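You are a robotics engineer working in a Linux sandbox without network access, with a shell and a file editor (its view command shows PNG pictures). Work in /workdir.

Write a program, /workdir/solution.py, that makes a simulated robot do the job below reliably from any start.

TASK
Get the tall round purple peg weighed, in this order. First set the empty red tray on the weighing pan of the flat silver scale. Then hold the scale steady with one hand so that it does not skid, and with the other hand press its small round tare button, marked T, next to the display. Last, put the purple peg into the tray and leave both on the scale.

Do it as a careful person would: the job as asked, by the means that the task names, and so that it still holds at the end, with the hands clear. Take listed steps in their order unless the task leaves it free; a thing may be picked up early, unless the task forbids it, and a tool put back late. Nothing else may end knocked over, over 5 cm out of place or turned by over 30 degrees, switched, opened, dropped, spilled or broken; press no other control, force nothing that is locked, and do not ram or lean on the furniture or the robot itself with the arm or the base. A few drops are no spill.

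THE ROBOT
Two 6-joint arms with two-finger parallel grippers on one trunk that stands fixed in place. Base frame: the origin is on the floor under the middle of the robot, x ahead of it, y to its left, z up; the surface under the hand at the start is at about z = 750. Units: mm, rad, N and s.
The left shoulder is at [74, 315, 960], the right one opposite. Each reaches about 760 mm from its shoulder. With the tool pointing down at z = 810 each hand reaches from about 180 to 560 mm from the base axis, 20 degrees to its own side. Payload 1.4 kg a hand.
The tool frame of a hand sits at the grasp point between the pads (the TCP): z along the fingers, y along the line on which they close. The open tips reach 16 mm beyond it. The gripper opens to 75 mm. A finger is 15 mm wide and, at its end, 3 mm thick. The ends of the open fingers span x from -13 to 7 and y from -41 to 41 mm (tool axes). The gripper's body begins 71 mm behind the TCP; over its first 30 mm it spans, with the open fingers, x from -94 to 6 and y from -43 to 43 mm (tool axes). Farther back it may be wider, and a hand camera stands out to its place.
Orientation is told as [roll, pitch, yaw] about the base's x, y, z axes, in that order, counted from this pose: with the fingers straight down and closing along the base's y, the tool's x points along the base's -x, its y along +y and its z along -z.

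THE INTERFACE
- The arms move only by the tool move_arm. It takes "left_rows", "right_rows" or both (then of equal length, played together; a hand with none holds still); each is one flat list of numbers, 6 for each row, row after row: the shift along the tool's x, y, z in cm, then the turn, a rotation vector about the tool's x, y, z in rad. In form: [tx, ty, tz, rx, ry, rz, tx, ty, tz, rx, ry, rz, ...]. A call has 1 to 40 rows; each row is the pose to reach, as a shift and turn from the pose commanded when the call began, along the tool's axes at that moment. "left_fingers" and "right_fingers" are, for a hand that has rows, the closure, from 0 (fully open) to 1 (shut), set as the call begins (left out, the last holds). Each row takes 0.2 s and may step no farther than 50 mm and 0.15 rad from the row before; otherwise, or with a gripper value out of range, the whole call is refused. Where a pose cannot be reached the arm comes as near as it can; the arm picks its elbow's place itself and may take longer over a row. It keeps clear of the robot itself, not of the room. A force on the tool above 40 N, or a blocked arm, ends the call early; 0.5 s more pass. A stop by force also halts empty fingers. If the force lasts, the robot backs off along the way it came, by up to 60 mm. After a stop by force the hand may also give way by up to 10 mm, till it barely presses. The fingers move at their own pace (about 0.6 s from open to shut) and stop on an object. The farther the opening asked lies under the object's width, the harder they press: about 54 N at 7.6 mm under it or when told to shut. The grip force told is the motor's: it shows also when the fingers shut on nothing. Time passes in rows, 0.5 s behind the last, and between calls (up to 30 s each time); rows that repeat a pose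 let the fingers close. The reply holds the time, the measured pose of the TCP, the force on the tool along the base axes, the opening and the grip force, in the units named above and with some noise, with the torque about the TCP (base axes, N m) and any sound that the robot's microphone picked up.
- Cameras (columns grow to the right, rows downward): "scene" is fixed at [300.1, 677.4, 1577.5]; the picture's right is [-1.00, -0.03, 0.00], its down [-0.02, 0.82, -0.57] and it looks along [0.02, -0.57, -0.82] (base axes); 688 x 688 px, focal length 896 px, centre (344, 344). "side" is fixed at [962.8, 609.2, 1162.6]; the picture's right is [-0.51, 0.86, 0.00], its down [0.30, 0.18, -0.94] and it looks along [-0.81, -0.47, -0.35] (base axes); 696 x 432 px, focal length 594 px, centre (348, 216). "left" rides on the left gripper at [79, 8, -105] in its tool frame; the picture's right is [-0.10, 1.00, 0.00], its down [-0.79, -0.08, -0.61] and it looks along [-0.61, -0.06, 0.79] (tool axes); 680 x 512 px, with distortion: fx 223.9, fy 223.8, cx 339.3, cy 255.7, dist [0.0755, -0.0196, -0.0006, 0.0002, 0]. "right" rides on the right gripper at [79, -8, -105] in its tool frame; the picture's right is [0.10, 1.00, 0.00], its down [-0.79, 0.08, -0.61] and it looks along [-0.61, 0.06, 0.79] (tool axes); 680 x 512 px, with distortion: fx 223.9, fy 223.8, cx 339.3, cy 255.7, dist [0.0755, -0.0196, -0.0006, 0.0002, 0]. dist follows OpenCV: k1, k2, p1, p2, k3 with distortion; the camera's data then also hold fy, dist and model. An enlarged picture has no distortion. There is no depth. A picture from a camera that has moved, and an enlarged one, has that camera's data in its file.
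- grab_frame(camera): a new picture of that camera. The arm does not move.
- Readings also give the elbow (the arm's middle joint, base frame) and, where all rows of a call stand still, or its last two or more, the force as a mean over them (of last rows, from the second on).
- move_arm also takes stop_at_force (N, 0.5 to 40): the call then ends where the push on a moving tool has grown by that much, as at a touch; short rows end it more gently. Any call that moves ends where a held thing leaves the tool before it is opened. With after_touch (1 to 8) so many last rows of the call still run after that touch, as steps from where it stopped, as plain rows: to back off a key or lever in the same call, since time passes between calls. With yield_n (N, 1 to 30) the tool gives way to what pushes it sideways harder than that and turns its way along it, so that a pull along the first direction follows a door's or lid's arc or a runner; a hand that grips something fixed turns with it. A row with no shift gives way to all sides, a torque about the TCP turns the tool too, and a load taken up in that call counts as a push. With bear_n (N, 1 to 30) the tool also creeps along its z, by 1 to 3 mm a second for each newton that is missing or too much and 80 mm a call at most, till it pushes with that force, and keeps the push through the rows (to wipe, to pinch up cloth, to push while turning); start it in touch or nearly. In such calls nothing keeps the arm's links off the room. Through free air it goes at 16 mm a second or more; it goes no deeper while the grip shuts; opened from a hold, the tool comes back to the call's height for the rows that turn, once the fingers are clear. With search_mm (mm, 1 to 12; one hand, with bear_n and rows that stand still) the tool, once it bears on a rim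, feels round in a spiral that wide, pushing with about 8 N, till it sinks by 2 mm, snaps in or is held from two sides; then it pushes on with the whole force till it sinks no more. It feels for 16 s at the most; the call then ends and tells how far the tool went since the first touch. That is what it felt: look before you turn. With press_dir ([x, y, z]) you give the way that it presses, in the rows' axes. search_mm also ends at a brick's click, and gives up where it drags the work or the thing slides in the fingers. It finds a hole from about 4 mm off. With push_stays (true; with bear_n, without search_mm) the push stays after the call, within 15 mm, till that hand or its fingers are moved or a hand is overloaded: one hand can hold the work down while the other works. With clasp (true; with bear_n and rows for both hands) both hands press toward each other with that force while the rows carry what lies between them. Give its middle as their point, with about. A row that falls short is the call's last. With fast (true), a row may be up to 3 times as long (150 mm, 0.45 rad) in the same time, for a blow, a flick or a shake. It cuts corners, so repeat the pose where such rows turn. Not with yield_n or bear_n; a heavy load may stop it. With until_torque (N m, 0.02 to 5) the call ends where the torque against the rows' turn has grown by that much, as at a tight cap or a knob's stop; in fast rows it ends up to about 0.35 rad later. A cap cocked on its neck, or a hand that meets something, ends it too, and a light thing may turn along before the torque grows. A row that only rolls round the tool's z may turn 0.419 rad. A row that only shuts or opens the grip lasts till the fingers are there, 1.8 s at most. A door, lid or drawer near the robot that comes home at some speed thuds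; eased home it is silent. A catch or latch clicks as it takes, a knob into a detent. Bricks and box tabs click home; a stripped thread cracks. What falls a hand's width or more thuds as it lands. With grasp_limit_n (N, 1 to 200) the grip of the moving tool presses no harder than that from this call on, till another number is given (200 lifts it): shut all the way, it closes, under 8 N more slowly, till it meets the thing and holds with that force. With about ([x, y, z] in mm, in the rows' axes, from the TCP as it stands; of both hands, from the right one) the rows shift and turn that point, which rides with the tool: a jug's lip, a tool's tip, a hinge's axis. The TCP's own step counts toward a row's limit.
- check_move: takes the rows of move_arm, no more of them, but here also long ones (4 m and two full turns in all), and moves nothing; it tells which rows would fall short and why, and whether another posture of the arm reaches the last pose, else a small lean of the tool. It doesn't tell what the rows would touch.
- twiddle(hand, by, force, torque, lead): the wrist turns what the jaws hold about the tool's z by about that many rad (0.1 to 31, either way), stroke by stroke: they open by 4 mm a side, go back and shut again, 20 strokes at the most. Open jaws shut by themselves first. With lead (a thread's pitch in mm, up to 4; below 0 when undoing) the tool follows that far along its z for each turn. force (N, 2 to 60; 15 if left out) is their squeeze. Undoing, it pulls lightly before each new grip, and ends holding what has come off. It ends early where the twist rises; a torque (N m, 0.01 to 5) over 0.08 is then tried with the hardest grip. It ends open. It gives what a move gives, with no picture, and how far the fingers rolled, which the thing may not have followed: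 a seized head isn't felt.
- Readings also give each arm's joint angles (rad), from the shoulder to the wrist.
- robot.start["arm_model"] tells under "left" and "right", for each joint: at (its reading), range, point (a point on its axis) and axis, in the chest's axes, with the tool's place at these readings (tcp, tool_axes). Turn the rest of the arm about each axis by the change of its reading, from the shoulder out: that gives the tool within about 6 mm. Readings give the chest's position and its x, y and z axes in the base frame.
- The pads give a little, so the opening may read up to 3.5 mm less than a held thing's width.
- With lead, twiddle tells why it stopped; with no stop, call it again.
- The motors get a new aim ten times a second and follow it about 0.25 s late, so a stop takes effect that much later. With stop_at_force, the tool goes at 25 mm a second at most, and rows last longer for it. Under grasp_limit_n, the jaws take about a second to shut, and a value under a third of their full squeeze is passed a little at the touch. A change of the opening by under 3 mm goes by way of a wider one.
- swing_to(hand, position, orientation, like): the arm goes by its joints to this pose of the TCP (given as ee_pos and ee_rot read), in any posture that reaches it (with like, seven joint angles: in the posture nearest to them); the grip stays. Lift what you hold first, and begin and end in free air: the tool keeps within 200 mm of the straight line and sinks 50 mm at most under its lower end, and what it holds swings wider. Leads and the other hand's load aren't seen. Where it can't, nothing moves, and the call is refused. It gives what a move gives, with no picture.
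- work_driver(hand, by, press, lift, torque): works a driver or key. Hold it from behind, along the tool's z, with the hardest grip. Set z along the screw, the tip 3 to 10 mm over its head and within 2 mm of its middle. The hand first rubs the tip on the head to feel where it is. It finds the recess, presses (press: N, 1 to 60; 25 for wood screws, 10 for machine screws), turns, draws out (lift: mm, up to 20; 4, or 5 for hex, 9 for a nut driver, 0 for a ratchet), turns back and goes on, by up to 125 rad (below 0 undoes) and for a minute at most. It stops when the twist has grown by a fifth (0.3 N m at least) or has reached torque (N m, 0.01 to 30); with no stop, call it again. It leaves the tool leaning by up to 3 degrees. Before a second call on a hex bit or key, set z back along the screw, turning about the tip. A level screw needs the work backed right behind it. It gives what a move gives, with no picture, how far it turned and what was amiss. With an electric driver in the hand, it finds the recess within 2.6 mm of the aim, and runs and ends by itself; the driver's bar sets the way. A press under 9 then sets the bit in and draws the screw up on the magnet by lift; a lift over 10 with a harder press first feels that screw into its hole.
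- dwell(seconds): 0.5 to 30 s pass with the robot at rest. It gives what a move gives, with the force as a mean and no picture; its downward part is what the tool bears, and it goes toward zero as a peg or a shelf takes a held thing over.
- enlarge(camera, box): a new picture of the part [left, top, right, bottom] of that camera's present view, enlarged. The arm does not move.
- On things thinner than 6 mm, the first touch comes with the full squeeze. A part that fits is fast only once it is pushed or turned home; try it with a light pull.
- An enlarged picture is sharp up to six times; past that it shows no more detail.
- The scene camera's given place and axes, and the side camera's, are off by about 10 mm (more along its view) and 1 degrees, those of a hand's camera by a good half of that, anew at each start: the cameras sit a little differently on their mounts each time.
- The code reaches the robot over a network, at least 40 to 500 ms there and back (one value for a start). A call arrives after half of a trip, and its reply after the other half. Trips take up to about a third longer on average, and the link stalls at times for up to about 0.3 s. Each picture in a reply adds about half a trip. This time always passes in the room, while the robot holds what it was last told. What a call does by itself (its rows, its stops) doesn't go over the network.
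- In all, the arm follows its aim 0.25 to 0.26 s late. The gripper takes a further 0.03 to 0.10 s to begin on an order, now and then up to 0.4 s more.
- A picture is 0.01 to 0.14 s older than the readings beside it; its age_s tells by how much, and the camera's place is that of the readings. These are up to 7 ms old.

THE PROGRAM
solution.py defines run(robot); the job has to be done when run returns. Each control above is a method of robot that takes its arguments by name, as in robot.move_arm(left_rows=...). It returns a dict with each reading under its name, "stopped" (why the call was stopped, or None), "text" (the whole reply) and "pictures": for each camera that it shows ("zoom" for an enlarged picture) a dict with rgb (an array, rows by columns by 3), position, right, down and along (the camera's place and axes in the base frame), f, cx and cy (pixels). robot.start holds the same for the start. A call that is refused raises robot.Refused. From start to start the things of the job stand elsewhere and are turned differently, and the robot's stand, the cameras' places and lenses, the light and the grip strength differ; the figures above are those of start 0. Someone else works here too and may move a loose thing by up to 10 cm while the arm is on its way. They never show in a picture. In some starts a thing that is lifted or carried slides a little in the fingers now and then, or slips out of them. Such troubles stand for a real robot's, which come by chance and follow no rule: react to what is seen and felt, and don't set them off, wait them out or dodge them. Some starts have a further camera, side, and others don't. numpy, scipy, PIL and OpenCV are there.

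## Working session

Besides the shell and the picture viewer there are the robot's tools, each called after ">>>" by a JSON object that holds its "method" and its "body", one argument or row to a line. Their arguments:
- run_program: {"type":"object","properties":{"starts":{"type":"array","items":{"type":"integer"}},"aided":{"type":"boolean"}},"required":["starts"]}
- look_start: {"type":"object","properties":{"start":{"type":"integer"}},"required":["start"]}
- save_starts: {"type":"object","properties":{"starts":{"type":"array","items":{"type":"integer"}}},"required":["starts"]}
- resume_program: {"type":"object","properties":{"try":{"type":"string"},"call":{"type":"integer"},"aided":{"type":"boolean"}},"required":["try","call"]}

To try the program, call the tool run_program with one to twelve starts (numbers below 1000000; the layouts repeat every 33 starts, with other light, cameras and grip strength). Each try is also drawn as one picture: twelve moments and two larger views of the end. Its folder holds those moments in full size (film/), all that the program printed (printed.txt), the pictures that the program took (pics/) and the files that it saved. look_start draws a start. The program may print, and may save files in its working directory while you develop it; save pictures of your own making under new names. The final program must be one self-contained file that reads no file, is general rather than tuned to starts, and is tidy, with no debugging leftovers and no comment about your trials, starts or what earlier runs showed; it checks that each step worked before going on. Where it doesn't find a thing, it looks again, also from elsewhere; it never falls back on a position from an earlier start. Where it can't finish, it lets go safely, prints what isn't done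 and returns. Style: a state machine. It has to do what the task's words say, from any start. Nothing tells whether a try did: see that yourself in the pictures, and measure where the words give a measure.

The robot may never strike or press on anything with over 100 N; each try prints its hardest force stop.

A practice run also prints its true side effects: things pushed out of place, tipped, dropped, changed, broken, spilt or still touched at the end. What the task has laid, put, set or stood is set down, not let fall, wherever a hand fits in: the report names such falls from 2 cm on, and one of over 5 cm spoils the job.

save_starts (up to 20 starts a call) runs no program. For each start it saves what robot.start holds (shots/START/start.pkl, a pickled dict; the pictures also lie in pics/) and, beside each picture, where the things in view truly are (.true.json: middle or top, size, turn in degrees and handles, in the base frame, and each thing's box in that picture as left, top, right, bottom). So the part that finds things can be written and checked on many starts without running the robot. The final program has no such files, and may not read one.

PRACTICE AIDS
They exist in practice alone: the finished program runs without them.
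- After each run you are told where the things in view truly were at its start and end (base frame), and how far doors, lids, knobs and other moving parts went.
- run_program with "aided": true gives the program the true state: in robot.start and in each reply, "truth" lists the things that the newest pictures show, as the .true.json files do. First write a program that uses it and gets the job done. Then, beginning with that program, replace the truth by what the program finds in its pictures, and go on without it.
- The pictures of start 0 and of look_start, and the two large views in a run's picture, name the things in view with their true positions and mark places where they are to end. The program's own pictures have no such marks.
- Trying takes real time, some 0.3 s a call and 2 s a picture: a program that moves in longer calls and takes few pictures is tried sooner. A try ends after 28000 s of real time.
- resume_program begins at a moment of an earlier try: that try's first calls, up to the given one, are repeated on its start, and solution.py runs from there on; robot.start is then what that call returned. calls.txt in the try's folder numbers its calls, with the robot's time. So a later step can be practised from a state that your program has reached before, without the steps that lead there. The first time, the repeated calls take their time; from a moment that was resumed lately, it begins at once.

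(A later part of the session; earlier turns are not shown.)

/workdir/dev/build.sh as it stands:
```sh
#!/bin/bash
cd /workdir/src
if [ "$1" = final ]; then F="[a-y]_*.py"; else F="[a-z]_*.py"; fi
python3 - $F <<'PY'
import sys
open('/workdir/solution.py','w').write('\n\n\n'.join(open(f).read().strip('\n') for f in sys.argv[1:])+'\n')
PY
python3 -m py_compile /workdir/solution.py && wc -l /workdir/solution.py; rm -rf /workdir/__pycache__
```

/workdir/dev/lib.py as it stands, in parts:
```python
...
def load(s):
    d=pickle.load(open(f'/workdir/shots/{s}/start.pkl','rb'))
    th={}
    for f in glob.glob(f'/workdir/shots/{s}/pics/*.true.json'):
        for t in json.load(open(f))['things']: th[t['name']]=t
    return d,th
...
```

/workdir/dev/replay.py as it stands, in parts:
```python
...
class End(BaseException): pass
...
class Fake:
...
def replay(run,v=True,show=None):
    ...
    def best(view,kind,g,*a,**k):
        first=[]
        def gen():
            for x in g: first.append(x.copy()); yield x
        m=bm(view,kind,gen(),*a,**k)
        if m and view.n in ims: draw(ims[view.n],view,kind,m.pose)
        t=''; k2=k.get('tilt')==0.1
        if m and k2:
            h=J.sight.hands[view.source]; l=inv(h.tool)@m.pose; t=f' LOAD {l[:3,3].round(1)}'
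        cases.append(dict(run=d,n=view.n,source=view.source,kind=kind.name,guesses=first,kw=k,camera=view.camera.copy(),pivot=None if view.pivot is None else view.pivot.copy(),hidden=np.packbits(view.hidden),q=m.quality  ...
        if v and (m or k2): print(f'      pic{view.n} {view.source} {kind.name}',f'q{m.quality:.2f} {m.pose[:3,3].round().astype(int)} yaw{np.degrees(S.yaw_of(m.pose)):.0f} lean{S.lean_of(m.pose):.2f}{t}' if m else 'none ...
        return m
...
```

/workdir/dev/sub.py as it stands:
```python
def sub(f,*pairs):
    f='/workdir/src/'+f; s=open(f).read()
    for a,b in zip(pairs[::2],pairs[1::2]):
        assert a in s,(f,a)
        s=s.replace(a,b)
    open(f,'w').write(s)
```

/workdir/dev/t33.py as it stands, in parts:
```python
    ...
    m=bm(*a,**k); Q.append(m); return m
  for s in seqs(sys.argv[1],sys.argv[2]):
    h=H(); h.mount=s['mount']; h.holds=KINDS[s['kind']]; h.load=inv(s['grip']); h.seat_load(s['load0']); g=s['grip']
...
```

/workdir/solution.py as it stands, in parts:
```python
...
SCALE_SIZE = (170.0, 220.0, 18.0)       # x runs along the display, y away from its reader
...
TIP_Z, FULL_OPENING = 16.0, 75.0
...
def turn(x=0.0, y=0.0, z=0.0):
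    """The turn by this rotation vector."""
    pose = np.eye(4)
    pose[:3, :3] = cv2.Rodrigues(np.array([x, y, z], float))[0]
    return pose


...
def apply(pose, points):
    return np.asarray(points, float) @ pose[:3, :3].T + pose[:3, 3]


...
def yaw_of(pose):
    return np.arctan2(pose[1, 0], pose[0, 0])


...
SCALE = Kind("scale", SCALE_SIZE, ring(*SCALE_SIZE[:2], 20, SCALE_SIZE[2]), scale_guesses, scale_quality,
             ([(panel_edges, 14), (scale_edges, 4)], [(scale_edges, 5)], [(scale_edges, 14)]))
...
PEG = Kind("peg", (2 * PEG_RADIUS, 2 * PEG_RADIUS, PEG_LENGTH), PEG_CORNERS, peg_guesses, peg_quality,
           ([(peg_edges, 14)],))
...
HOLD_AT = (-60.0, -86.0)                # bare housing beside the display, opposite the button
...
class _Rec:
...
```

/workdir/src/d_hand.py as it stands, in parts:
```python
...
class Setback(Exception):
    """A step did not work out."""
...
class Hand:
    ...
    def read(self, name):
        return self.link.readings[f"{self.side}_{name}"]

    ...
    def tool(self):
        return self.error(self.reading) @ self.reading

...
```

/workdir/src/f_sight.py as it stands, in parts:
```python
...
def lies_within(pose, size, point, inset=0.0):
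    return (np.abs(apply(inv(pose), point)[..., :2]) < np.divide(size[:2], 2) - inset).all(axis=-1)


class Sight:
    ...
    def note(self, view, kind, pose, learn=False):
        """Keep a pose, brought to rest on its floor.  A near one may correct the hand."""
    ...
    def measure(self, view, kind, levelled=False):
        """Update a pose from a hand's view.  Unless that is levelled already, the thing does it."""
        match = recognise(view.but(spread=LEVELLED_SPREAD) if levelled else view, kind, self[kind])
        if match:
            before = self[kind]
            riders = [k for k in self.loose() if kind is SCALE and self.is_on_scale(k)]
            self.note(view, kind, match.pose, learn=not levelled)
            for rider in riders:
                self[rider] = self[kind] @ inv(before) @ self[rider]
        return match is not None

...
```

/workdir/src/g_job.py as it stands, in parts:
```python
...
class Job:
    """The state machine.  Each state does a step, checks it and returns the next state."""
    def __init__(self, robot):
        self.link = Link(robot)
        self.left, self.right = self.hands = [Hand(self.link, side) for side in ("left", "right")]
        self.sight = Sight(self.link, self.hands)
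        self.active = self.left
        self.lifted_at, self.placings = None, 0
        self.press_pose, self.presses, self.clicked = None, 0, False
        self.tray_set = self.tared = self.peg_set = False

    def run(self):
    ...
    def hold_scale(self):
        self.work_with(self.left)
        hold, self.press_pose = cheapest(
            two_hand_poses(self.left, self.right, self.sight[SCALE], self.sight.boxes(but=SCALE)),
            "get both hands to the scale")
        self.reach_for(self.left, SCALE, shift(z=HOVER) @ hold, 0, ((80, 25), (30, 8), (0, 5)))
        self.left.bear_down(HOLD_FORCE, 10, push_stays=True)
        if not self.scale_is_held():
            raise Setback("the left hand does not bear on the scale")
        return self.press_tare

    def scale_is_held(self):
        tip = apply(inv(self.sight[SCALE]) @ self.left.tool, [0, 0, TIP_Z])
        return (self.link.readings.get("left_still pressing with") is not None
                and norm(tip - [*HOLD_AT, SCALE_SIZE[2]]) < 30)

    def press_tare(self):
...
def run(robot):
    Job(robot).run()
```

```bash
cd /workdir/dev; sed -i 's/^  for s in seqs(sys.argv/  import lib; lib.best_match=best_match\n  for s in seqs(sys.argv/' t33.py; python3 t33.py "*" tray
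```

```text
09_10 p0.60 (3 0 1 -0 0 -0) 0.88(2 0 -0) 0.97(1 1 -0) 0.97(1 0 -0) 0.97(1 0 -0) | old (1 0 -0 1 0 -1)
09_11 p0.15 (-3 -3 -1 1 -0 -0) 0.90(-3 1 -0) 0.94(-2 1 -0) 0.94(-2 1 -0) 0.98(-1 6 -2) | old (-1 0 3 2 -2 0)
09_3 p0.15 (-0 -0 -2 0 -0 -0) 0.99(-0 -0 -0) 0.99(-1 0 -0) 0.99(-1 0 -0) 0.99(-1 0 -0) | old (-1 0 -3 2 -0 -0)
09_5 p0.15 (-1 -1 -2 1 -0 -0) 0.98(-0 1 -0) 0.98(-0 1 -0) 0.98(-0 1 -0) 0.98(-0 1 -0) | old (-0 -0 -1 1 0 -1)
09_6 p0.15 (0 -2 -2 0 -0 -0) 0.99(-0 1 -0) 0.99(0 1 -0) 0.99(0 1 -0) 0.99(0 1 -0) | old (-0 1 -3 2 -0 -0)
09_7 p0.15 (1 -1 -2 0 -1 -0) 0.98(1 -0 -1) 0.98(1 -0 -1) 0.98(1 -0 -1) 0.98(1 -0 -1) | old (1 -0 -2 1 -1 -0)
09_8 p0.45 (0 -4 -0 0 -0 -0) 0.93(-0 1 -0) 0.95(-1 1 -0) 0.97(3 6 -3) 0.97(3 6 -3) 0.97(3 6 -3) 0.97(3 6 -3) 0.97(3 6 -3) 0.97(5 11 -5) 0.97(5 10 -5) | old (5 0 9 1 -5 -1)
09_9 p0.15 (-0 -1 -0 0 0 -0) 0.98(0 1 -0) 0.98(0 1 -0) 0.98(0 1 -0) 0.97(0 1 -0) | old (0 0 -2 2 0 -0)
12_17 p0.15 (3 -3 -0 0 0 -0) 0.98(3 1 -0) 0.98(3 2 -0) 0.98(3 2 -0) 0.98(3 2 -0) | old (3 0 -1 2 -0 -0)
12_18 p0.15 (-2 -2 -1 0 -0 -0) 0.98(-1 7 -2) 0.98(-1 7 -2) 0.98(-1 7 -2) 0.98(-1 7 -2) 0.98(-1 7 -2) | old (-1 0 4 2 -2 0)
12_19 p0.15 (-0 -4 -2 1 0 -0) 0.94(0 1 -1) 0.94(-1 1 -0) 0.94(-1 1 -0) 0.98(-1 1 -0) | old (-1 0 -3 2 -0 -0)
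12_20 p0.15 (0 1 2 -0 0 -0) 0.98(1 3 0) 0.98(1 3 0) 0.97(1 3 0) 0.98(1 3 0) 0.98(1 3 0) 0.98(1 3 0) 0.98(1 3 0) 0.97(1 3 0) | old (1 0 0 2 0 -0)
12_20 p-0.00 (0 2 0 0 0 0) 1.00(1 2 0) 1.00(1 2 -0) 1.00(1 2 0) 1.00(1 2 0) 1.00(1 2 -0) 1.00(1 2 -0) 1.00(1 2 0) 1.00(1 2 -0) 1.00(1 2 0) 1.00(1 2 0) 1.00(1 2 -0) | old (1 -2 2 -0 -0 -0)
12_20 p0.60 (0 6 -1 -0 -0 0) 0.95(2 1 -0) 0.88(2 2 -0) | old (2 -2 -0 -2 -0 1)
12_21 p0.15 (0 -1 -1 0 -0 -0) 0.99(-1 0 -0) 0.99(1 11 -3) 0.98(1 11 -3) 0.99(1 11 -3) | old (1 0 8 2 -3 -0)
12_22 p0.15 (0 -1 -1 0 0 -0) 0.93(1 0 -0) 0.94(-1 1 0) 0.95(-1 1 0) 0.95(-1 1 0) | old (-0 0 -3 2 0 -0)
12_28 p0.15 (2 -3 -1 0 0 -0) 0.96(2 1 -0) 1.00(4 10 -4) 1.00(4 10 -4) 1.00(4 10 -4) | old (4 1 7 2 -4 -0)
13_20 p0.15 (-0 1 -1 0 0 -0) 0.98(1 0 -0) 0.98(1 0 -0) 0.97(1 0 0) 0.98(1 0 -0) | old (1 0 -2 2 0 -0)
13_23 p0.15 (-2 -1 -2 0 -0 -0) 0.92(1 -0 -1) 0.96(-1 0 -0) 0.95(-1 0 -0) 0.95(-1 0 -0) | old (-1 0 -3 2 -0 -0)
13_24 p0.15 (0 -1 1 1 0 -0) 0.94(1 3 -0) 0.93(0 3 0) 0.92(0 4 0) 0.95(0 4 0) | old (0 0 -0 2 0 -0)
13_25 p0.30 (1 -3 1 0 -0 -0) 0.95(1 1 -0) 0.95(1 1 -0) 0.95(1 1 -0) 0.95(1 1 -0) | old (0 -0 0 1 -0 -1)
13_26 p0.60 (1 2 0 -0 0 -0) 0.86(2 1 0) 0.86(2 1 0) 0.89(2 1 0) 0.89(2 1 0) 0.85(2 2 0) | old (1 0 0 1 0 -1)
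13_27 p0.15 (-1 -3 -1 0 0 0) 0.99(-1 1 -1) 0.98(-0 8 -3) 0.98(-0 8 -3) 0.98(-0 8 -3) | old (-0 0 5 2 -2 -0)
13_29 p0.60 (3 2 1 -0 -0 -0) 0.87(2 1 -0) 0.88(2 1 -0) 0.88(2 1 -0) 0.82(1 2 -0) | old (2 0 0 0 -0 -1)
13_30 p0.15 (1 0 -1 0 1 -1) 0.90(2 0 -0) 0.94(-1 1 0) 0.95(-1 1 0) 0.97(-1 1 0) | old (-0 0 -2 2 0 -0)
13_31 p0.15 (-3 0 -1 0 0 -0) 0.89(-0 -0 -1) 0.96(-3 0 -0) 0.95(-3 0 -0) 0.95(-3 0 -0) | old (-3 0 -2 2 -0 -0)
13_32 p0.15 (-0 0 -1 0 -0 -0) 0.98(-1 0 -0) 0.98(-1 0 -0) 0.98(-1 0 -0) 0.98(-0 0 -0) | old (-1 -0 -2 2 -0 -0)
14_101 p0.15 (-2 -2 0 0 0 -0) 0.95(-0 2 -1) 1.00(-0 6 -1) 0.99(-1 6 -1) 0.99(-1 6 -1) | old (-1 0 4 2 -1 -1)
14_102 p0.15 (-2 -2 -1 0 -1 -0) 0.98(-1 -0 -1) 0.98(-2 0 -1) 0.99(-2 0 -1) 0.99(-2 0 -1) | old (-2 0 -3 2 -1 -0)
14_103 p0.15 (-1 1 -1 0 -0 -1) 0.92(2 0 -1) 0.92(2 0 -1) 0.95(0 1 -0) 0.95(0 1 -0) | old (0 0 -3 2 -0 -0)
14_104 p0.15 (-1 0 -0 0 -0 -0) 1.00(-0 1 -0) 0.99(0 7 -2) 0.99(0 7 -2) | old (0 0 5 1 -2 0)
14_105 p0.15 (-0 1 -0 0 -1 0) 0.99(1 8 -3) 0.99(1 8 -3) 0.99(1 8 -3) 0.99(1 8 -3) 1.00(1 8 -3) | old (1 0 5 2 -3 0)
14_106 p0.15 (-0 -2 0 0 0 -0) 0.98(1 1 -0) 0.99(1 6 -2) 0.99(1 6 -2) 0.99(1 6 -2) | old (1 0 3 2 -2 -0)
14_107 p0.45 (5 -3 1 -0 0 -0) 0.95(3 1 0) 0.97(3 2 0) 0.95(3 2 0) 0.97(3 2 0) | old (3 0 -0 1 0 -1)
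14_128 p0.60 (7 0 0 -0 1 -0) 0.95(7 -0 -1) 0.95(7 1 -1) 0.95(7 1 -1) 0.90(6 2 -1) | old (7 0 -0 1 -1 -1)
15_109 p0.60 (4 0 -1 -0 0 -0) 0.95(3 0 -1) 0.95(2 1 -1) 0.95(2 1 -1) 0.96(2 1 -1) | old (2 0 -1 1 -1 -1)
15_110 p0.15 (-1 -4 0 1 -0 -1) 0.93(0 2 -1) 0.92(0 2 -1) 0.93(-1 2 -0) 0.98(-1 2 -0) | old (-1 0 -1 2 -0 0)
15_111 p0.15 (2 -3 2 0 -0 -1) 0.98(1 4 -1) 0.99(2 9 -2) 0.99(2 9 -2) 0.99(2 9 -2) | old (2 0 5 2 -2 0)
15_112 p0.15 (-2 -2 -2 1 -0 0) 0.91(-0 0 -1) 0.97(-2 1 -0) 0.97(-2 1 -0) 0.97(-2 1 -0) | old (-2 0 -2 2 0 -0)
15_113 p0.15 (0 -0 -0 0 -0 -0) 1.00(1 0 -0) 1.00(1 1 -0) 1.00(1 1 -0) 1.00(1 1 -0) | old (1 -0 -1 1 -0 -1)
15_114 p0.30 (-2 -3 0 -0 -0 -1) 0.96(-3 1 -0) 0.95(-3 1 -0) 0.94(-3 1 -0) 0.95(-3 1 -0) | old (-3 0 -1 1 -0 -1)
15_115 p0.15 (-2 -2 -1 0 -0 -0) 1.00(-1 0 -0) 1.00(-1 0 -0) 1.00(-1 1 -0) | old (-2 0 -2 2 -0 0)
15_116 p0.15 (-2 -2 -1 1 -0 0) 0.99(-0 1 0) 0.99(-1 1 0) 0.99(-1 1 0) 0.99(-1 1 0) | old (-1 0 -3 2 0 -0)
15_117 p0.15 (-1 -1 -2 1 -0 -0) 0.94(-0 -0 -1) 0.98(-1 0 -0) 0.95(-1 0 -0) 0.98(-1 0 -0) | old (-1 0 -3 2 -0 -0)
15_118 p0.15 (0 -1 -2 0 -0 -0) 0.95(-0 -0 -1) 0.88(-1 0 -0) 0.89(-1 0 -0) 0.94(-1 0 -0) | old (-1 0 -3 2 -0 -0)
15_161 p0.75 (0 1 1 -0 0 -0) 0.93(2 -1 -0) 0.91(-3 3 -0) 0.76(-4 5 -0) 0.97(-3 4 -0) 0.97(-3 4 -0) 0.91(-2 3 -0) 1.00(-2 3 -0) 1.00(-2 3 -0) | old (36 9 -15 -2 20 -3)
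15_161 p0.30 (2 1 -2 -0 -0 0) 0.95(2 -1 -0) 0.95(2 -1 -0) 0.95(2 -1 -0) | old (2 -0 -2 -1 -0 1)
15_99 p0.15 (3 -3 2 0 0 -0) 0.94(2 3 -0) 0.94(2 4 -0) 0.91(1 4 0) 0.95(1 4 0) | old (1 0 1 2 0 -0)
```

```bash
cd /workdir/dev; python3 t33.py "01[345]*" peg
```

```text
13_20 p0.15 (-0 2 -3 -1 -0 -3) 1.00(-1 -2 2) 1.00(-2 -2 2) 1.00(-2 -2 3) | old (-1 -0 -3 -1 2 -5)
13_23 p0.30 (0 2 -2 -1 0 -2) 1.00(-1 -2 3) 1.00(-2 -1 4) 1.00(-2 -1 5) | old (-1 -0 -2 -1 4 -6)
13_24 p0.15 (-1 -1 -3 -0 -0 -3) 1.00(-1 -3 -1) 1.00(0 -4 -1) 1.00(-0 -3 -1) | old (-1 1 -3 1 0 -5)
13_25 p0.15 (-1 -2 -2 -0 -0 -1) 1.00(-2 -3 2) 1.00(-2 -2 2) 1.00(-3 -2 3) | old (-3 0 -1 1 4 -1)
13_26 p0.15 (0 -0 -4 -1 -0 -0) 1.00(-1 -4 0) 1.00(-0 -4 0) 1.00(-1 -3 1) | old (-1 -0 -3 -0 1 -1)
13_27 p0.15 (-3 -1 -2 -0 -0 -1) 1.00(-4 -1 1) 1.00(-3 -1 1) 1.00(-3 -1 2) | old (-3 0 -2 -0 2 -2)
13_29 p0.15 (-0 -2 -4 -0 -1 -0) 1.00(-2 -3 1) | old (-2 0 -3 -0 1 -3)
13_29 p0.15 (0 -1 5 0 -0 -2) 1.00(-1 5 1) | old (-1 0 4 1 0 -4)
13_29 p0.60 (-3 -2 -2 -3 -1 -5) 1.00(-3 -2 -3) 0.90(-3 -3 -3) 0.92(-2 -3 -4) | old (-2 -0 -4 2 -3 1)
13_30 p0.15 (-3 -1 -1 -0 0 -2) 1.00(-4 -1 3) 1.00(-3 -1 3) 1.00(-3 -1 3) | old (-2 -0 -2 -1 2 -4)
13_31 p0.15 (-3 1 -4 -1 -0 -4) 1.00(-4 -4 2) 1.00(-5 -3 3) 1.00(-5 -3 4) | old (-4 -0 -4 -1 3 -3)
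13_32 p-0.00 (0 -0 -0 0 -0 2) 1.00(-2 0 4) 1.00(-2 0 5) 1.00(-2 0 5) 1.00(-2 0 5) | old (-3 0 1 1 6 5)
14_101 p0.45 (0 -1 -4 -3 0 -7) 1.00(-1 -3 1) 0.94(-1 -3 3) 0.98(0 -3 1) | old (1 -0 -4 -3 -1 -4)
14_102 p0.45 (-3 -2 -1 -0 0 -0) 1.00(-3 -1 1) 1.00(-4 -1 2) 1.00(-4 -1 2) | old (-4 -0 -1 -2 2 -5)
14_103 p0.15 (3 -0 1 1 1 5) 1.00(2 1 4) 1.00(2 1 4) 1.00(2 1 5) | old (2 0 1 2 4 5)
14_104 p-0.00 (3 -1 3 0 0 -2) 1.00(2 6 3) 1.00(2 5 3) 1.00(2 6 4) | old (2 -0 6 0 4 -0)
14_105 p0.30 (-1 -1 -2 1 -0 3) 1.00(-3 -2 3) 1.00(-4 -2 4) 1.00(-4 -2 3) | old (-3 0 -3 1 2 3)
14_106 p0.15 (-0 -1 -1 -0 0 -4) 1.00(-2 0 4) 1.00(-3 1 5) 1.00(-3 1 5) 1.00(-3 1 5) | old (-2 0 0 -1 4 -5)
14_107 p0.30 (-1 -1 -3 -1 -0 -2) 1.00(-1 -3 1) 1.00(-1 -3 1) 1.00(-1 -3 1) | old (0 0 -4 0 -0 2)
14_128 p0.45 (1 3 -0 -3 -0 -7) 1.00(-0 0 1) | old (1 0 -1 -6 -2 -7)
14_128 p0.45 (1 1 -1 -3 0 -7) 1.00(-0 -0 1) 0.86(-1 0 2) 0.97(-0 -0 2) | old (1 -0 -2 -10 -0 -19)
15_109 p0.45 (0 1 0 -2 0 -3) 1.00(-1 0 -0) 1.00(-1 -0 -0) 1.00(-0 -0 -0) 1.00(1 -1 -2) | old (3 -0 -3 -3 -4 -3)
15_110 p0.30 (2 2 3 -1 1 -1) 1.00(1 3 3) 1.00(2 2 2) 1.00(1 3 3) | old (3 -0 1 -2 1 -1)
15_111 p0.15 (-3 1 -3 0 -0 3) 1.00(-4 -3 1) 1.00(-5 -2 2) 1.00(-5 -2 2) | old (-5 0 -2 1 3 2)
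15_112 p0.45 (-2 1 -0 3 -1 6) 1.00(-4 0 2) 0.84(-4 1 3) 1.00(-4 1 3) 1.00(-4 1 3) | old (-3 -0 -0 -4 3 -8)
15_113 p0.30 (0 1 2 -1 0 -1) 1.00(-0 1 1) 1.00(0 1 0) 1.00(0 1 1) | old (-0 0 1 -0 1 -4)
15_114 p0.30 (2 3 1 -0 0 -2) 1.00(1 1 1) 1.00(1 1 1) 0.89(1 1 2) | old (2 -0 0 -2 1 -3)
15_115 p0.30 (2 0 -0 -0 0 -1) 1.00(3 -0 1) 1.00(2 -0 1) 1.00(2 0 2) | old (3 0 -1 -1 1 -5)
15_116 p-0.15 (1 -3 0 1 -0 0) 0.87(-1 -2 3) 0.92(-0 -3 2) 0.92(-1 -2 3) 0.92(-2 -2 3) | old (-2 0 -1 -0 4 -0)
15_117 p-0.45 (-1 -1 0 0 -0 -0) 0.83(-4 2 2) 0.80(-3 2 2) 0.83(-3 2 1) | old (-4 1 2 1 2 0)
15_118 p-0.15 (-2 2 -3 -0 -0 0) 0.87(-6 1 3) 0.89(-3 -1 2) 0.89(-2 -2 2) | old (-3 0 -2 0 2 -0)
15_161 p0.60 (0 0 0 -4 0 -6) 1.00(2 2 -1) 0.88(2 3 -0) 0.91(2 2 -1) 0.99(3 2 -1) | old (4 -0 1 -5 -2 -7)
15_99 p-0.15 (1 -3 0 -0 0 -1) 1.00(0 -1 4) 1.00(1 -1 4) 1.00(1 -1 4) 1.00(1 -1 4) | old (0 0 -1 2 5 -2)
```

```bash
cd /workdir/dev; python3 - <<'EOF'
from sub import sub
sub('f_sight.py',
'''            self.note(view, kind, match.pose, learn=not levelled)
''','''            self.note(view, kind, match.pose, learn=not levelled)
            if kind is PEG:                             # its spin about its own axis does not show
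                self[PEG] = self[PEG] @ turn(z=-yaw_of(inv(before) @ self[PEG]))
''')
sub('g_job.py',
'''        if not self.scale_is_held():
            raise Setback("the left hand does not bear on the scale")
        return self.press_tare

    def scale_is_held(self):
        tip = apply(inv(self.sight[SCALE]) @ self.left.tool, [0, 0, TIP_Z])
        return (self.link.readings.get("left_still pressing with") is not None
                and norm(tip - [*HOLD_AT, SCALE_SIZE[2]]) < 30)
''','''        self.held_at = self.left.tool[:3, 3]
        tip = apply(inv(self.sight[SCALE]) @ self.left.tool, [0, 0, TIP_Z])
        if not self.scale_is_held() or abs(tip[2] - SCALE_SIZE[2]) > 12:
            raise Setback("the left hand does not bear on the scale")
        return self.press_tare

    def scale_is_held(self):
        """Whether the left hand still presses, has not sunk, and has its fingertips on the scale."""
        drift, tip = self.left.tool[:3, 3] - self.held_at, apply(self.left.tool, [0, 0, TIP_Z])
        return (self.left.read("still pressing with") is not None and norm(drift * [1, 1, 3]) < 25
                and lies_within(self.sight[SCALE], SCALE_SIZE, tip, -8))
''',
'self.press_pose, self.presses, self.clicked = None, 0, False','self.held_at, self.press_pose, self.presses, self.clicked = None, None, 0, False')
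sub('d_hand.py','return self.link.readings[f"{self.side}_{name}"]','return self.link.readings.get(f"{self.side}_{name}")')
EOF
sed -i "s/k2=k.get('tilt')==0.1/k2=k.get('tilt')==0.1 or getattr(view,'spread',None) is G.get('LOAD_SPREAD',0)/; s/l=inv(h.tool)@m.pose; t=/l=m.pose if 'LOAD_SPREAD' in G else inv(h.tool)@m.pose; t=/" replay.py
cat > t34.py <<'EOF'
# tip height and place after the hold, in the scale frame, over the recorded runs
import replay as rp, glob, os, pickle, numpy as np, types, sys
from numpy.linalg import inv
out=[]
for d in sorted(glob.glob('/workdir/runs/'+sys.argv[1])):
    log=pickle.load(open(d+'/log.pkl','rb')); R=rp.Fake(log,False)
    G={'__name__':'sol'}; exec(compile(open(d+'/solution.py').read(),'sol','exec'),G); S=types.SimpleNamespace(**G); G['print']=lambda *a:None
    f=S.Job.scale_is_held; L=[]
    def g(self):
        L.append(S.apply(inv(self.sight[S.SCALE])@self.left.tool,[0,0,16]).round().astype(int).tolist())
        if len(L)==2: raise rp.End()
        return f(self)
    S.Job.scale_is_held=g
    try: S.Job(R).run()
    except rp.End: pass
    print(os.path.basename(d),L,flush=True)
EOF
(python3 t34.py "015*" > /tmp/a.txt & python3 t34.py "014*" >/tmp/b.txt; wait); cat /tmp/a.txt /tmp/b.txt
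```

```text
015_start109 [[-51, -87, 19], [-29, -96, 19]]
015_start110 [[-56, -79, 14], [-54, -85, 14]]
015_start111 [[-59, -87, 22], [-58, -81, 22]]
015_start112 [[-57, -85, 22], [-53, -78, 22]]
015_start113 [[-58, -87, 20], [-56, -86, 20]]
015_start114 [[-57, -83, 15], [-45, -84, 14]]
015_start115 [[-61, -87, 19], [-55, -91, 19]]
015_start116 [[-59, -85, 20], [-49, -81, 20]]
015_start117 [[-58, -87, 17], [-52, -91, 16]]
015_start118 [[-60, -88, 16], [-51, -85, 16]]
015_start161 [[-55, -85, 19], [-47, -87, 18]]
015_start99 [[-60, -86, 19], [-53, -73, 19]]
014_start101 [[-53, -83, 18], [-47, -82, 18]]
014_start102 [[-57, -87, 20], [-50, -89, 20]]
014_start103 [[-56, -83, 19], [-56, -78, 19]]
014_start104 [[-57, -90, 19], [-56, -98, 19]]
014_start105 [[-59, -87, 16], [-55, -84, 16]]
014_start106 [[-59, -87, 18], [-60, -88, 19]]
014_start107 [[-61, -87, 18], [-40, -91, 18]]
014_start128 [[-57, -85, 19], [-50, -86, 18]]
```

```bash
cd /workdir/dev; python3 - <<'EOF'
from sub import sub
sub('g_job.py','abs(tip[2] - SCALE_SIZE[2]) > 12','abs(tip[2] - SCALE_SIZE[2]) > 10')
EOF
cat > drop_tail.py <<'EOF'


# ---- drop injection (practice only)
class _Drop:
    def __init__(s, robot):
        s.r=robot; s.start=robot.start; s.Refused=robot.Refused; s.done=set(); s.J=None
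        rng=np.random.default_rng(int(abs(robot.start['left_ee_pos'][0]*10+robot.start['right_ee_pos'][1]*1000)))
        s.frac={k:rng.choice(FRACS[k]) for k in('tray','peg')}
    def __getattr__(s,name):
        def f(**k):
            h=s.J.active if s.J else None
            if name=='move_arm' and h.holds and h.holds.name not in s.done and h.side+'_rows' in k and s.frac[h.holds.name]>=0:
                rows=np.reshape(k[h.side+'_rows'],(-1,6))
                if norm(rows[-1,:3])>11:
                    s.done.add(h.holds.name); fr=s.frac[h.holds.name]
                    n=int(np.argmax(norm(rows[:,:3],axis=1)>=fr*norm(rows[-1,:3])-1e-6))+1
                    s.r.move_arm(**{h.side+'_rows':rows[:n].ravel().tolist()})
                    s.r.move_arm(**{h.side+'_rows':[0]*18,h.side+'_fingers':0.3})
                    rep=dict(s.r.move_arm(**{h.side+'_rows':[0]*24,h.side+'_fingers':1.0}))
                    print('INJECTED drop',h.holds.name,fr,rep[h.side+'_grip_width'])
                    rep['stopped']='what the hand held has left it'; return rep
            return getattr(s.r,name)(**k)
        return f
FRACS={'tray':[0.1,0.45,0.55,0.65,0.75,1.0],'peg':[0.1,0.4,0.55,0.7,0.85,1.0]}
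def run(robot):
    d=_Drop(robot); rec=_Rec(d)
    try:
        d.J=Job(rec); d.J.run()
    except Exception:
        print(_tb.format_exc()[-700:])
    print('calls',len(rec.log),'cpu',round(_time.process_time()))
    _pickle.dump(rec.log,open('log.pkl','wb'))
EOF
./build.sh; cat drop_tail.py >> ../solution.py
```

```text
1485 /workdir/solution.py
```

>>> {"method": "run_program", "body": {
  "starts": [1,4,5,9,14,27],
  "aided": true
}}

```text
start 1: the program ran to its end; ended at 439 s after 356 calls; force stops 0; side effects: peg thick was dropped, not set down; thick peg was let fall 5 cm into its place; picture: runs/016_start1/film.png
truly, at the start (base frame, mm): sorting tray middle [380.0, 314.0, 764.0], turned 164.0 degrees; bench scale pan top [409.0, 8.0, 768.0], turned -47.0 degrees; bench scale middle [396.0, -4.0, 759.0], turned -47.0 degrees; bench scale tare button middle [371.0, -103.0, 769.0], slid to -0.0 (shut 0.0, open 2.0); thick peg middle [341.0, -227.0, 785.0], turned -24.0 degrees; dial middle [270.0, 720.0, 798.0], turned to 0.0 degrees (shut 0.0, open 355.0); kitchen timer middle [270.0, 720.0, 767.0], turned -80.0 degrees; cube middle [296.0, -313.0, 762.0], turned -26.0 degrees; sponge middle [590.0, 560.0, 766.0]; cube middle [225.0, -411.0, 762.0], turned -82.0 degrees; small spray bottle trigger middle [560.0, 749.0, 930.0], turned to -0.0 degrees (shut 0.0, open 20.0); cube middle [345.0, -433.0, 797.0], turned -44.0 degrees; small spray bottle middle [570.0, 720.0, 862.0], turned -70.0 degrees; plain wooden block middle [345.0, -427.0, 767.0], turned -63.0 degrees
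truly, at the end (base frame, mm): sorting tray middle [410.0, 10.0, 782.0], turned 134.0 degrees; bench scale pan top [409.0, 8.0, 768.0], turned -47.0 degrees; bench scale middle [396.0, -4.0, 759.0], turned -47.0 degrees; bench scale tare button middle [371.0, -103.0, 769.0], slid to -0.0 (shut 0.0, open 2.0); thick peg middle [362.0, -68.0, 782.0], turned -67.0 degrees; cube middle [296.0, -313.0, 762.0], turned -26.0 degrees; cube middle [225.0, -411.0, 762.0], turned -82.0 degrees; cube middle [345.0, -433.0, 797.0], turned -44.0 degrees; plain wooden block middle [345.0, -427.0, 767.0], turned -63.0 degrees; cube middle [266.0, -468.0, 762.0], turned -64.0 degrees; cube middle [351.0, -519.0, 787.0], turned -56.0 degrees; cube middle [316.0, -521.0, 762.0], turned -90.0 degrees; cube middle [350.0, -520.0, 762.0], turned -60.0 degrees; cube middle [471.0, -443.0, 762.0], turned -28.0 degrees; cube middle [207.0, -562.0, 762.0], turned -105.0 degrees; plain wooden block middle [462.0, -502.0, 767.0], turned -61.0 degrees
truly, parts that move: bench scale tare button slides from 0 (shut) to 2 (open) mm: -0 at the start, -0 to 2 on the way, -0 at the end; dial turns from 0 (shut) to 355 (open) degrees: 0 at the start, 0 to 0 on the way, 0 at the end; small spray bottle trigger turns from 0 (shut) to 20 (open) degrees: -0 at the start, -0 to -0 on the way, -0 at the end
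INJECTED drop tray 0.75 0.0
set_tray: the left hand was stopped: what the hand held has left it
recover: the tray is not in the fingers, which read 0.0 mm
INJECTED drop peg 0.55 0.0
set_peg: the right hand was stopped: what the hand held has left it
recover: the peg is not in the fingers, which read 0.0 mm
survey: no camera shows the scale
survey: no camera shows the scale
survey: no camera shows the scale
survey: no camera shows the scale
survey: no camera shows the scale
survey: no camera shows the scale
survey: no camera shows the scale
survey: no camera shows the scale
survey: no camera shows the scale
Not done: putting the peg into the tray.
calls 353 cpu 120

start 4: the program ran to its end; ended at 164 s after 123 calls; force stops 0; side effects: none; picture: runs/016_start4/film.png
truly, at the start (base frame, mm): sorting tray middle [550.0, 392.0, 764.0], turned -59.0 degrees; bench scale pan top [411.0, 68.0, 768.0], turned -81.0 degrees; bench scale middle [393.0, 65.0, 759.0], turned -81.0 degrees; bench scale tare button middle [317.0, -3.0, 769.0], slid to -0.0 (shut 0.0, open 2.0); thick peg middle [268.0, -145.0, 785.0], turned 24.0 degrees; dial middle [270.0, 720.0, 798.0], turned to 0.0 degrees (shut 0.0, open 355.0); kitchen timer middle [270.0, 720.0, 767.0], turned -80.0 degrees; cube middle [296.0, -313.0, 762.0], turned -26.0 degrees; cube middle [225.0, -410.0, 762.0], turned -82.0 degrees; cube middle [345.0, -433.0, 797.0], turned -44.0 degrees; plain wooden block middle [345.0, -427.0, 767.0], turned -63.0 degrees
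truly, at the end (base frame, mm): sorting tray middle [411.0, 77.0, 782.0], turned -80.0 degrees; bench scale pan top [411.0, 68.0, 768.0], turned -80.0 degrees; bench scale middle [393.0, 65.0, 759.0], turned -80.0 degrees; bench scale tare button middle [318.0, -4.0, 769.0], slid to -0.0 (shut 0.0, open 2.0); thick peg middle [405.0, 70.0, 786.0], turned 41.0 degrees; cube middle [345.0, -433.0, 797.0], turned -44.0 degrees; cube middle [296.0, -313.0, 762.0], turned -26.0 degrees; plain wooden block middle [345.0, -427.0, 767.0], turned -63.0 degrees; cube middle [225.0, -410.0, 762.0], turned -82.0 degrees; cube middle [267.0, -468.0, 762.0], turned -63.0 degrees; cube middle [351.0, -519.0, 787.0], turned -56.0 degrees; cube middle [316.0, -521.0, 762.0], turned -90.0 degrees; cube middle [350.0, -520.0, 762.0], turned -60.0 degrees; cube middle [471.0, -443.0, 762.0], turned -28.0 degrees; plain wooden block middle [462.0, -502.0, 767.0], turned -61.0 degrees; white cylinder cap middle [415.0, -611.0, 977.0], turned -70.0 degrees
truly, parts that move: bench scale tare button slides from 0 (shut) to 2 (open) mm: -0 at the start, -0 to 2 on the way, -0 at the end; dial turns from 0 (shut) to 355 (open) degrees: 0 at the start, 0 to 0 on the way, 0 at the end
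INJECTED drop tray 1.0 0.0
set_tray: the left hand was stopped: what the hand held has left it
recover: the tray is not in the fingers, which read 0.0 mm
INJECTED drop peg 0.4 0.0
set_peg: the right hand was stopped: what the hand held has left it
recover: the peg is not in the fingers, which read 0.0 mm
Done: the peg stands in the tray on the tared scale.
calls 120 cpu 16

start 5: the program ran to its end; ended at 237 s after 148 calls; force stops 0; side effects: none; picture: runs/016_start5/film.png
truly, at the start (base frame, mm): sorting tray middle [344.0, 288.0, 764.0], turned -2.0 degrees; bench scale pan top [360.0, 50.0, 768.0], turned -100.0 degrees; bench scale middle [342.0, 53.0, 759.0], turned -100.0 degrees; bench scale tare button middle [248.0, 14.0, 769.0], slid to -0.0 (shut 0.0, open 2.0); thick peg middle [253.0, -192.0, 785.0], turned 44.0 degrees; cube middle [296.0, -313.0, 762.0], turned -26.0 degrees; cube middle [225.0, -411.0, 762.0], turned -82.0 degrees
truly, at the end (base frame, mm): sorting tray middle [353.0, 52.0, 782.0], turned -101.0 degrees; bench scale pan top [360.0, 50.0, 768.0], turned -100.0 degrees; bench scale middle [342.0, 53.0, 759.0], turned -100.0 degrees; bench scale tare button middle [248.0, 13.0, 769.0], slid to -0.0 (shut 0.0, open 2.0); thick peg middle [348.0, 53.0, 786.0], turned 155.0 degrees; cube middle [345.0, -433.0, 797.0], turned -44.0 degrees; cube middle [296.0, -313.0, 762.0], turned -26.0 degrees; plain wooden block middle [345.0, -427.0, 767.0], turned -63.0 degrees; cube middle [225.0, -411.0, 762.0], turned -82.0 degrees; cube middle [266.0, -468.0, 762.0], turned -64.0 degrees; cube middle [351.0, -519.0, 787.0], turned -56.0 degrees; cube middle [316.0, -521.0, 762.0], turned -90.0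 degrees; cube middle [350.0, -520.0, 762.0], turned -60.0 degrees; cube middle [471.0, -443.0, 762.0], turned -28.0 degrees; plain wooden block middle [462.0, -502.0, 767.0], turned -61.0 degrees; white cylinder cap middle [415.0, -611.0, 977.0], turned -70.0 degrees
truly, parts that move: bench scale tare button slides from 0 (shut) to 2 (open) mm: -0 at the start, -0 to 2 on the way, -0 at the end; dial turns from 0 (shut) to 355 (open) degrees: 0 at the start, 0 to 0 on the way, 0 at the end
grasp_tray: the tray is somewhere else
INJECTED drop tray 0.55 0.0
set_tray: the left hand was stopped: what the hand held has left it
recover: the tray is not in the fingers, which read 0.0 mm
INJECTED drop peg 0.4 0.0
set_peg: the right hand was stopped: what the hand held has left it
recover: the peg is not in the fingers, which read 0.0 mm
Done: the peg stands in the tray on the tared scale.
calls 145 cpu 16

start 9: the program ran to its end; ended at 449 s after 359 calls; force stops 0; side effects: peg thick was dropped, not set down; thick peg was let fall 5 cm into its place; picture: runs/016_start9/film.png
truly, at the start (base frame, mm): sorting tray middle [428.0, 352.0, 764.0], turned -140.0 degrees; bench scale pan top [478.0, 48.0, 768.0], turned -77.0 degrees; bench scale middle [460.0, 44.0, 759.0], turned -77.0 degrees; bench scale tare button middle [388.0, -29.0, 769.0], slid to -0.0 (shut 0.0, open 2.0); thick peg middle [358.0, -97.0, 785.0], turned -75.0 degrees; cube middle [296.0, -363.0, 762.0], turned -26.0 degrees
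truly, at the end (base frame, mm): sorting tray middle [485.0, 51.0, 782.0], turned 103.0 degrees; bench scale pan top [478.0, 48.0, 768.0], turned -77.0 degrees; bench scale middle [460.0, 44.0, 759.0], turned -77.0 degrees; bench scale tare button middle [388.0, -29.0, 769.0], slid to -0.0 (shut 0.0, open 2.0); thick peg middle [393.0, -10.0, 782.0], turned -77.0 degrees; cube middle [296.0, -363.0, 762.0], turned -26.0 degrees; cube middle [225.0, -460.0, 762.0], turned -82.0 degrees; cube middle [345.0, -483.0, 797.0], turned -44.0 degrees; plain wooden block middle [345.0, -477.0, 767.0], turned -63.0 degrees; cube middle [267.0, -518.0, 762.0], turned -63.0 degrees; cube middle [351.0, -569.0, 787.0], turned -56.0 degrees; cube middle [471.0, -493.0, 762.0], turned -28.0 degrees; cube middle [316.0, -571.0, 762.0], turned -90.0 degrees; cube middle [350.0, -570.0, 762.0], turned -60.0 degrees
truly, parts that move: bench scale tare button slides from 0 (shut) to 2 (open) mm: -0 at the start, -0 to 2 on the way, -0 at the end; dial turns from 0 (shut) to 355 (open) degrees: 0 at the start, 0 to 0 on the way, 0 at the end
INJECTED drop tray 0.45 0.0
set_tray: the left hand was stopped: what the hand held has left it
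recover: the tray is not in the fingers, which read 0.0 mm
INJECTED drop peg 0.55 0.0
set_peg: the right hand was stopped: what the hand held has left it
recover: the peg is not in the fingers, which read 0.0 mm
survey: no camera shows the scale
survey: no camera shows the scale
survey: no camera shows the scale
survey: no camera shows the scale
survey: no camera shows the scale
survey: no camera shows the scale
survey: no camera shows the scale
survey: no camera shows the scale
survey: no camera shows the scale
Not done: putting the peg into the tray.
calls 356 cpu 111

start 14: the program ran to its end; ended at 147 s after 123 calls; force stops 0; side effects: thick peg was let fall 3 cm into its place; picture: runs/016_start14/film.png
truly, at the start (base frame, mm): sorting tray middle [415.0, 334.0, 764.0], turned 38.0 degrees; bench scale pan top [421.0, 58.0, 768.0], turned -108.0 degrees; bench scale middle [404.0, 64.0, 759.0], turned -108.0 degrees; bench scale tare button middle [305.0, 39.0, 769.0], slid to -0.0 (shut 0.0, open 2.0); thick peg middle [276.0, -202.0, 785.0], turned -156.0 degrees; cube middle [346.0, -313.0, 762.0], turned -26.0 degrees; cube middle [275.0, -411.0, 762.0], turned -82.0 degrees
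truly, at the end (base frame, mm): sorting tray middle [432.0, 55.0, 782.0], turned 72.0 degrees; bench scale pan top [421.0, 58.0, 768.0], turned -108.0 degrees; bench scale middle [404.0, 64.0, 759.0], turned -108.0 degrees; bench scale tare button middle [305.0, 38.0, 769.0], slid to -0.0 (shut 0.0, open 2.0); thick peg middle [441.0, 88.0, 786.0], turned 150.0 degrees; cube middle [346.0, -313.0, 762.0], turned -26.0 degrees; cube middle [275.0, -411.0, 762.0], turned -82.0 degrees; cube middle [395.0, -433.0, 797.0], turned -44.0 degrees; plain wooden block middle [395.0, -427.0, 767.0], turned -63.0 degrees; cube middle [316.0, -468.0, 762.0], turned -64.0 degrees; cube middle [401.0, -519.0, 787.0], turned -56.0 degrees; cube middle [366.0, -521.0, 762.0], turned -90.0 degrees; cube middle [400.0, -520.0, 762.0], turned -60.0 degrees; cube middle [257.0, -562.0, 762.0], turned -105.0 degrees; cube middle [521.0, -443.0, 762.0], turned -28.0 degrees; white cylinder cap middle [465.0, -611.0, 977.0], turned -70.0 degrees
truly, parts that move: bench scale tare button slides from 0 (shut) to 2 (open) mm: -0 at the start, -0 to 2 on the way, -0 at the end; dial turns from 0 (shut) to 355 (open) degrees: 0 at the start, 0 to 0 on the way, 0 at the end
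INJECTED drop tray 0.1 0.0
set_tray: the left hand was stopped: what the hand held has left it
recover: the tray is not in the fingers, which read 0.0 mm
INJECTED drop peg 0.85 0.0
set_peg: the right hand was stopped: what the hand held has left it
recover: the peg is not in the fingers, which read 0.0 mm
Done: the peg stands in the tray on the tared scale.
calls 120 cpu 15

start 27: the program ran to its end; ended at 210 s after 178 calls; force stops 0; side effects: thick peg was let fall 4 cm into its place; picture: runs/016_start27/film.png
truly, at the start (base frame, mm): sorting tray middle [378.0, 313.0, 764.0], turned -72.0 degrees; bench scale pan top [376.0, 0.0, 768.0], turned -90.0 degrees; bench scale middle [358.0, 0.0, 759.0], turned -90.0 degrees; bench scale tare button middle [272.0, -56.0, 769.0], slid to -0.0 (shut 0.0, open 2.0); thick peg middle [305.0, -167.0, 785.0], turned -69.0 degrees; cube middle [296.0, -363.0, 762.0], turned -26.0 degrees; sponge middle [590.0, 510.0, 766.0]; measuring beaker middle [710.0, 350.0, 800.0], turned -90.0 degrees
truly, at the end (base frame, mm): sorting tray middle [378.0, 1.0, 782.0], turned -88.0 degrees; bench scale pan top [376.0, 0.0, 768.0], turned -90.0 degrees; bench scale middle [358.0, 0.0, 759.0], turned -90.0 degrees; bench scale tare button middle [273.0, -56.0, 769.0], slid to -0.0 (shut 0.0, open 2.0); thick peg middle [361.0, -34.0, 807.0], turned -69.0 degrees; cube middle [296.0, -363.0, 762.0], turned -26.0 degrees; cube middle [345.0, -483.0, 797.0], turned -44.0 degrees; cube middle [225.0, -461.0, 762.0], turned -82.0 degrees; plain wooden block middle [345.0, -477.0, 767.0], turned -63.0 degrees; cube middle [266.0, -518.0, 762.0], turned -64.0 degrees; cube middle [351.0, -569.0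, 787.0], turned -56.0 degrees; cube middle [471.0, -493.0, 762.0], turned -28.0 degrees; cube middle [316.0, -571.0, 762.0], turned -90.0 degrees; cube middle [350.0, -570.0, 762.0], turned -60.0 degrees; plain wooden block middle [462.0, -552.0, 767.0], turned -61.0 degrees; cube middle [207.0, -612.0, 762.0], turned -105.0 degrees
truly, parts that move: bench scale tare button slides from 0 (shut) to 2 (open) mm: -0 at the start, -0 to 2 on the way, -0 at the end; dial turns from 0 (shut) to 355 (open) degrees: 0 at the start, 0 to 0 on the way, 0 at the end
INJECTED drop tray 0.75 0.0
set_tray: the left hand was stopped: what the hand held has left it
recover: the tray is not in the fingers, which read 0.0 mm
set_tray: the left hand does not see the scale
set_tray: the left hand does not see the scale
set_tray: the left hand does not see the scale
set_tray: the left hand does not see the scale
INJECTED drop peg 0.7 0.0
set_peg: the right hand was stopped: what the hand held has left it
recover: the peg is not in the fingers, which read 0.0 mm
Done: the peg stands in the tray on the tared scale.
calls 175 cpu 24
```

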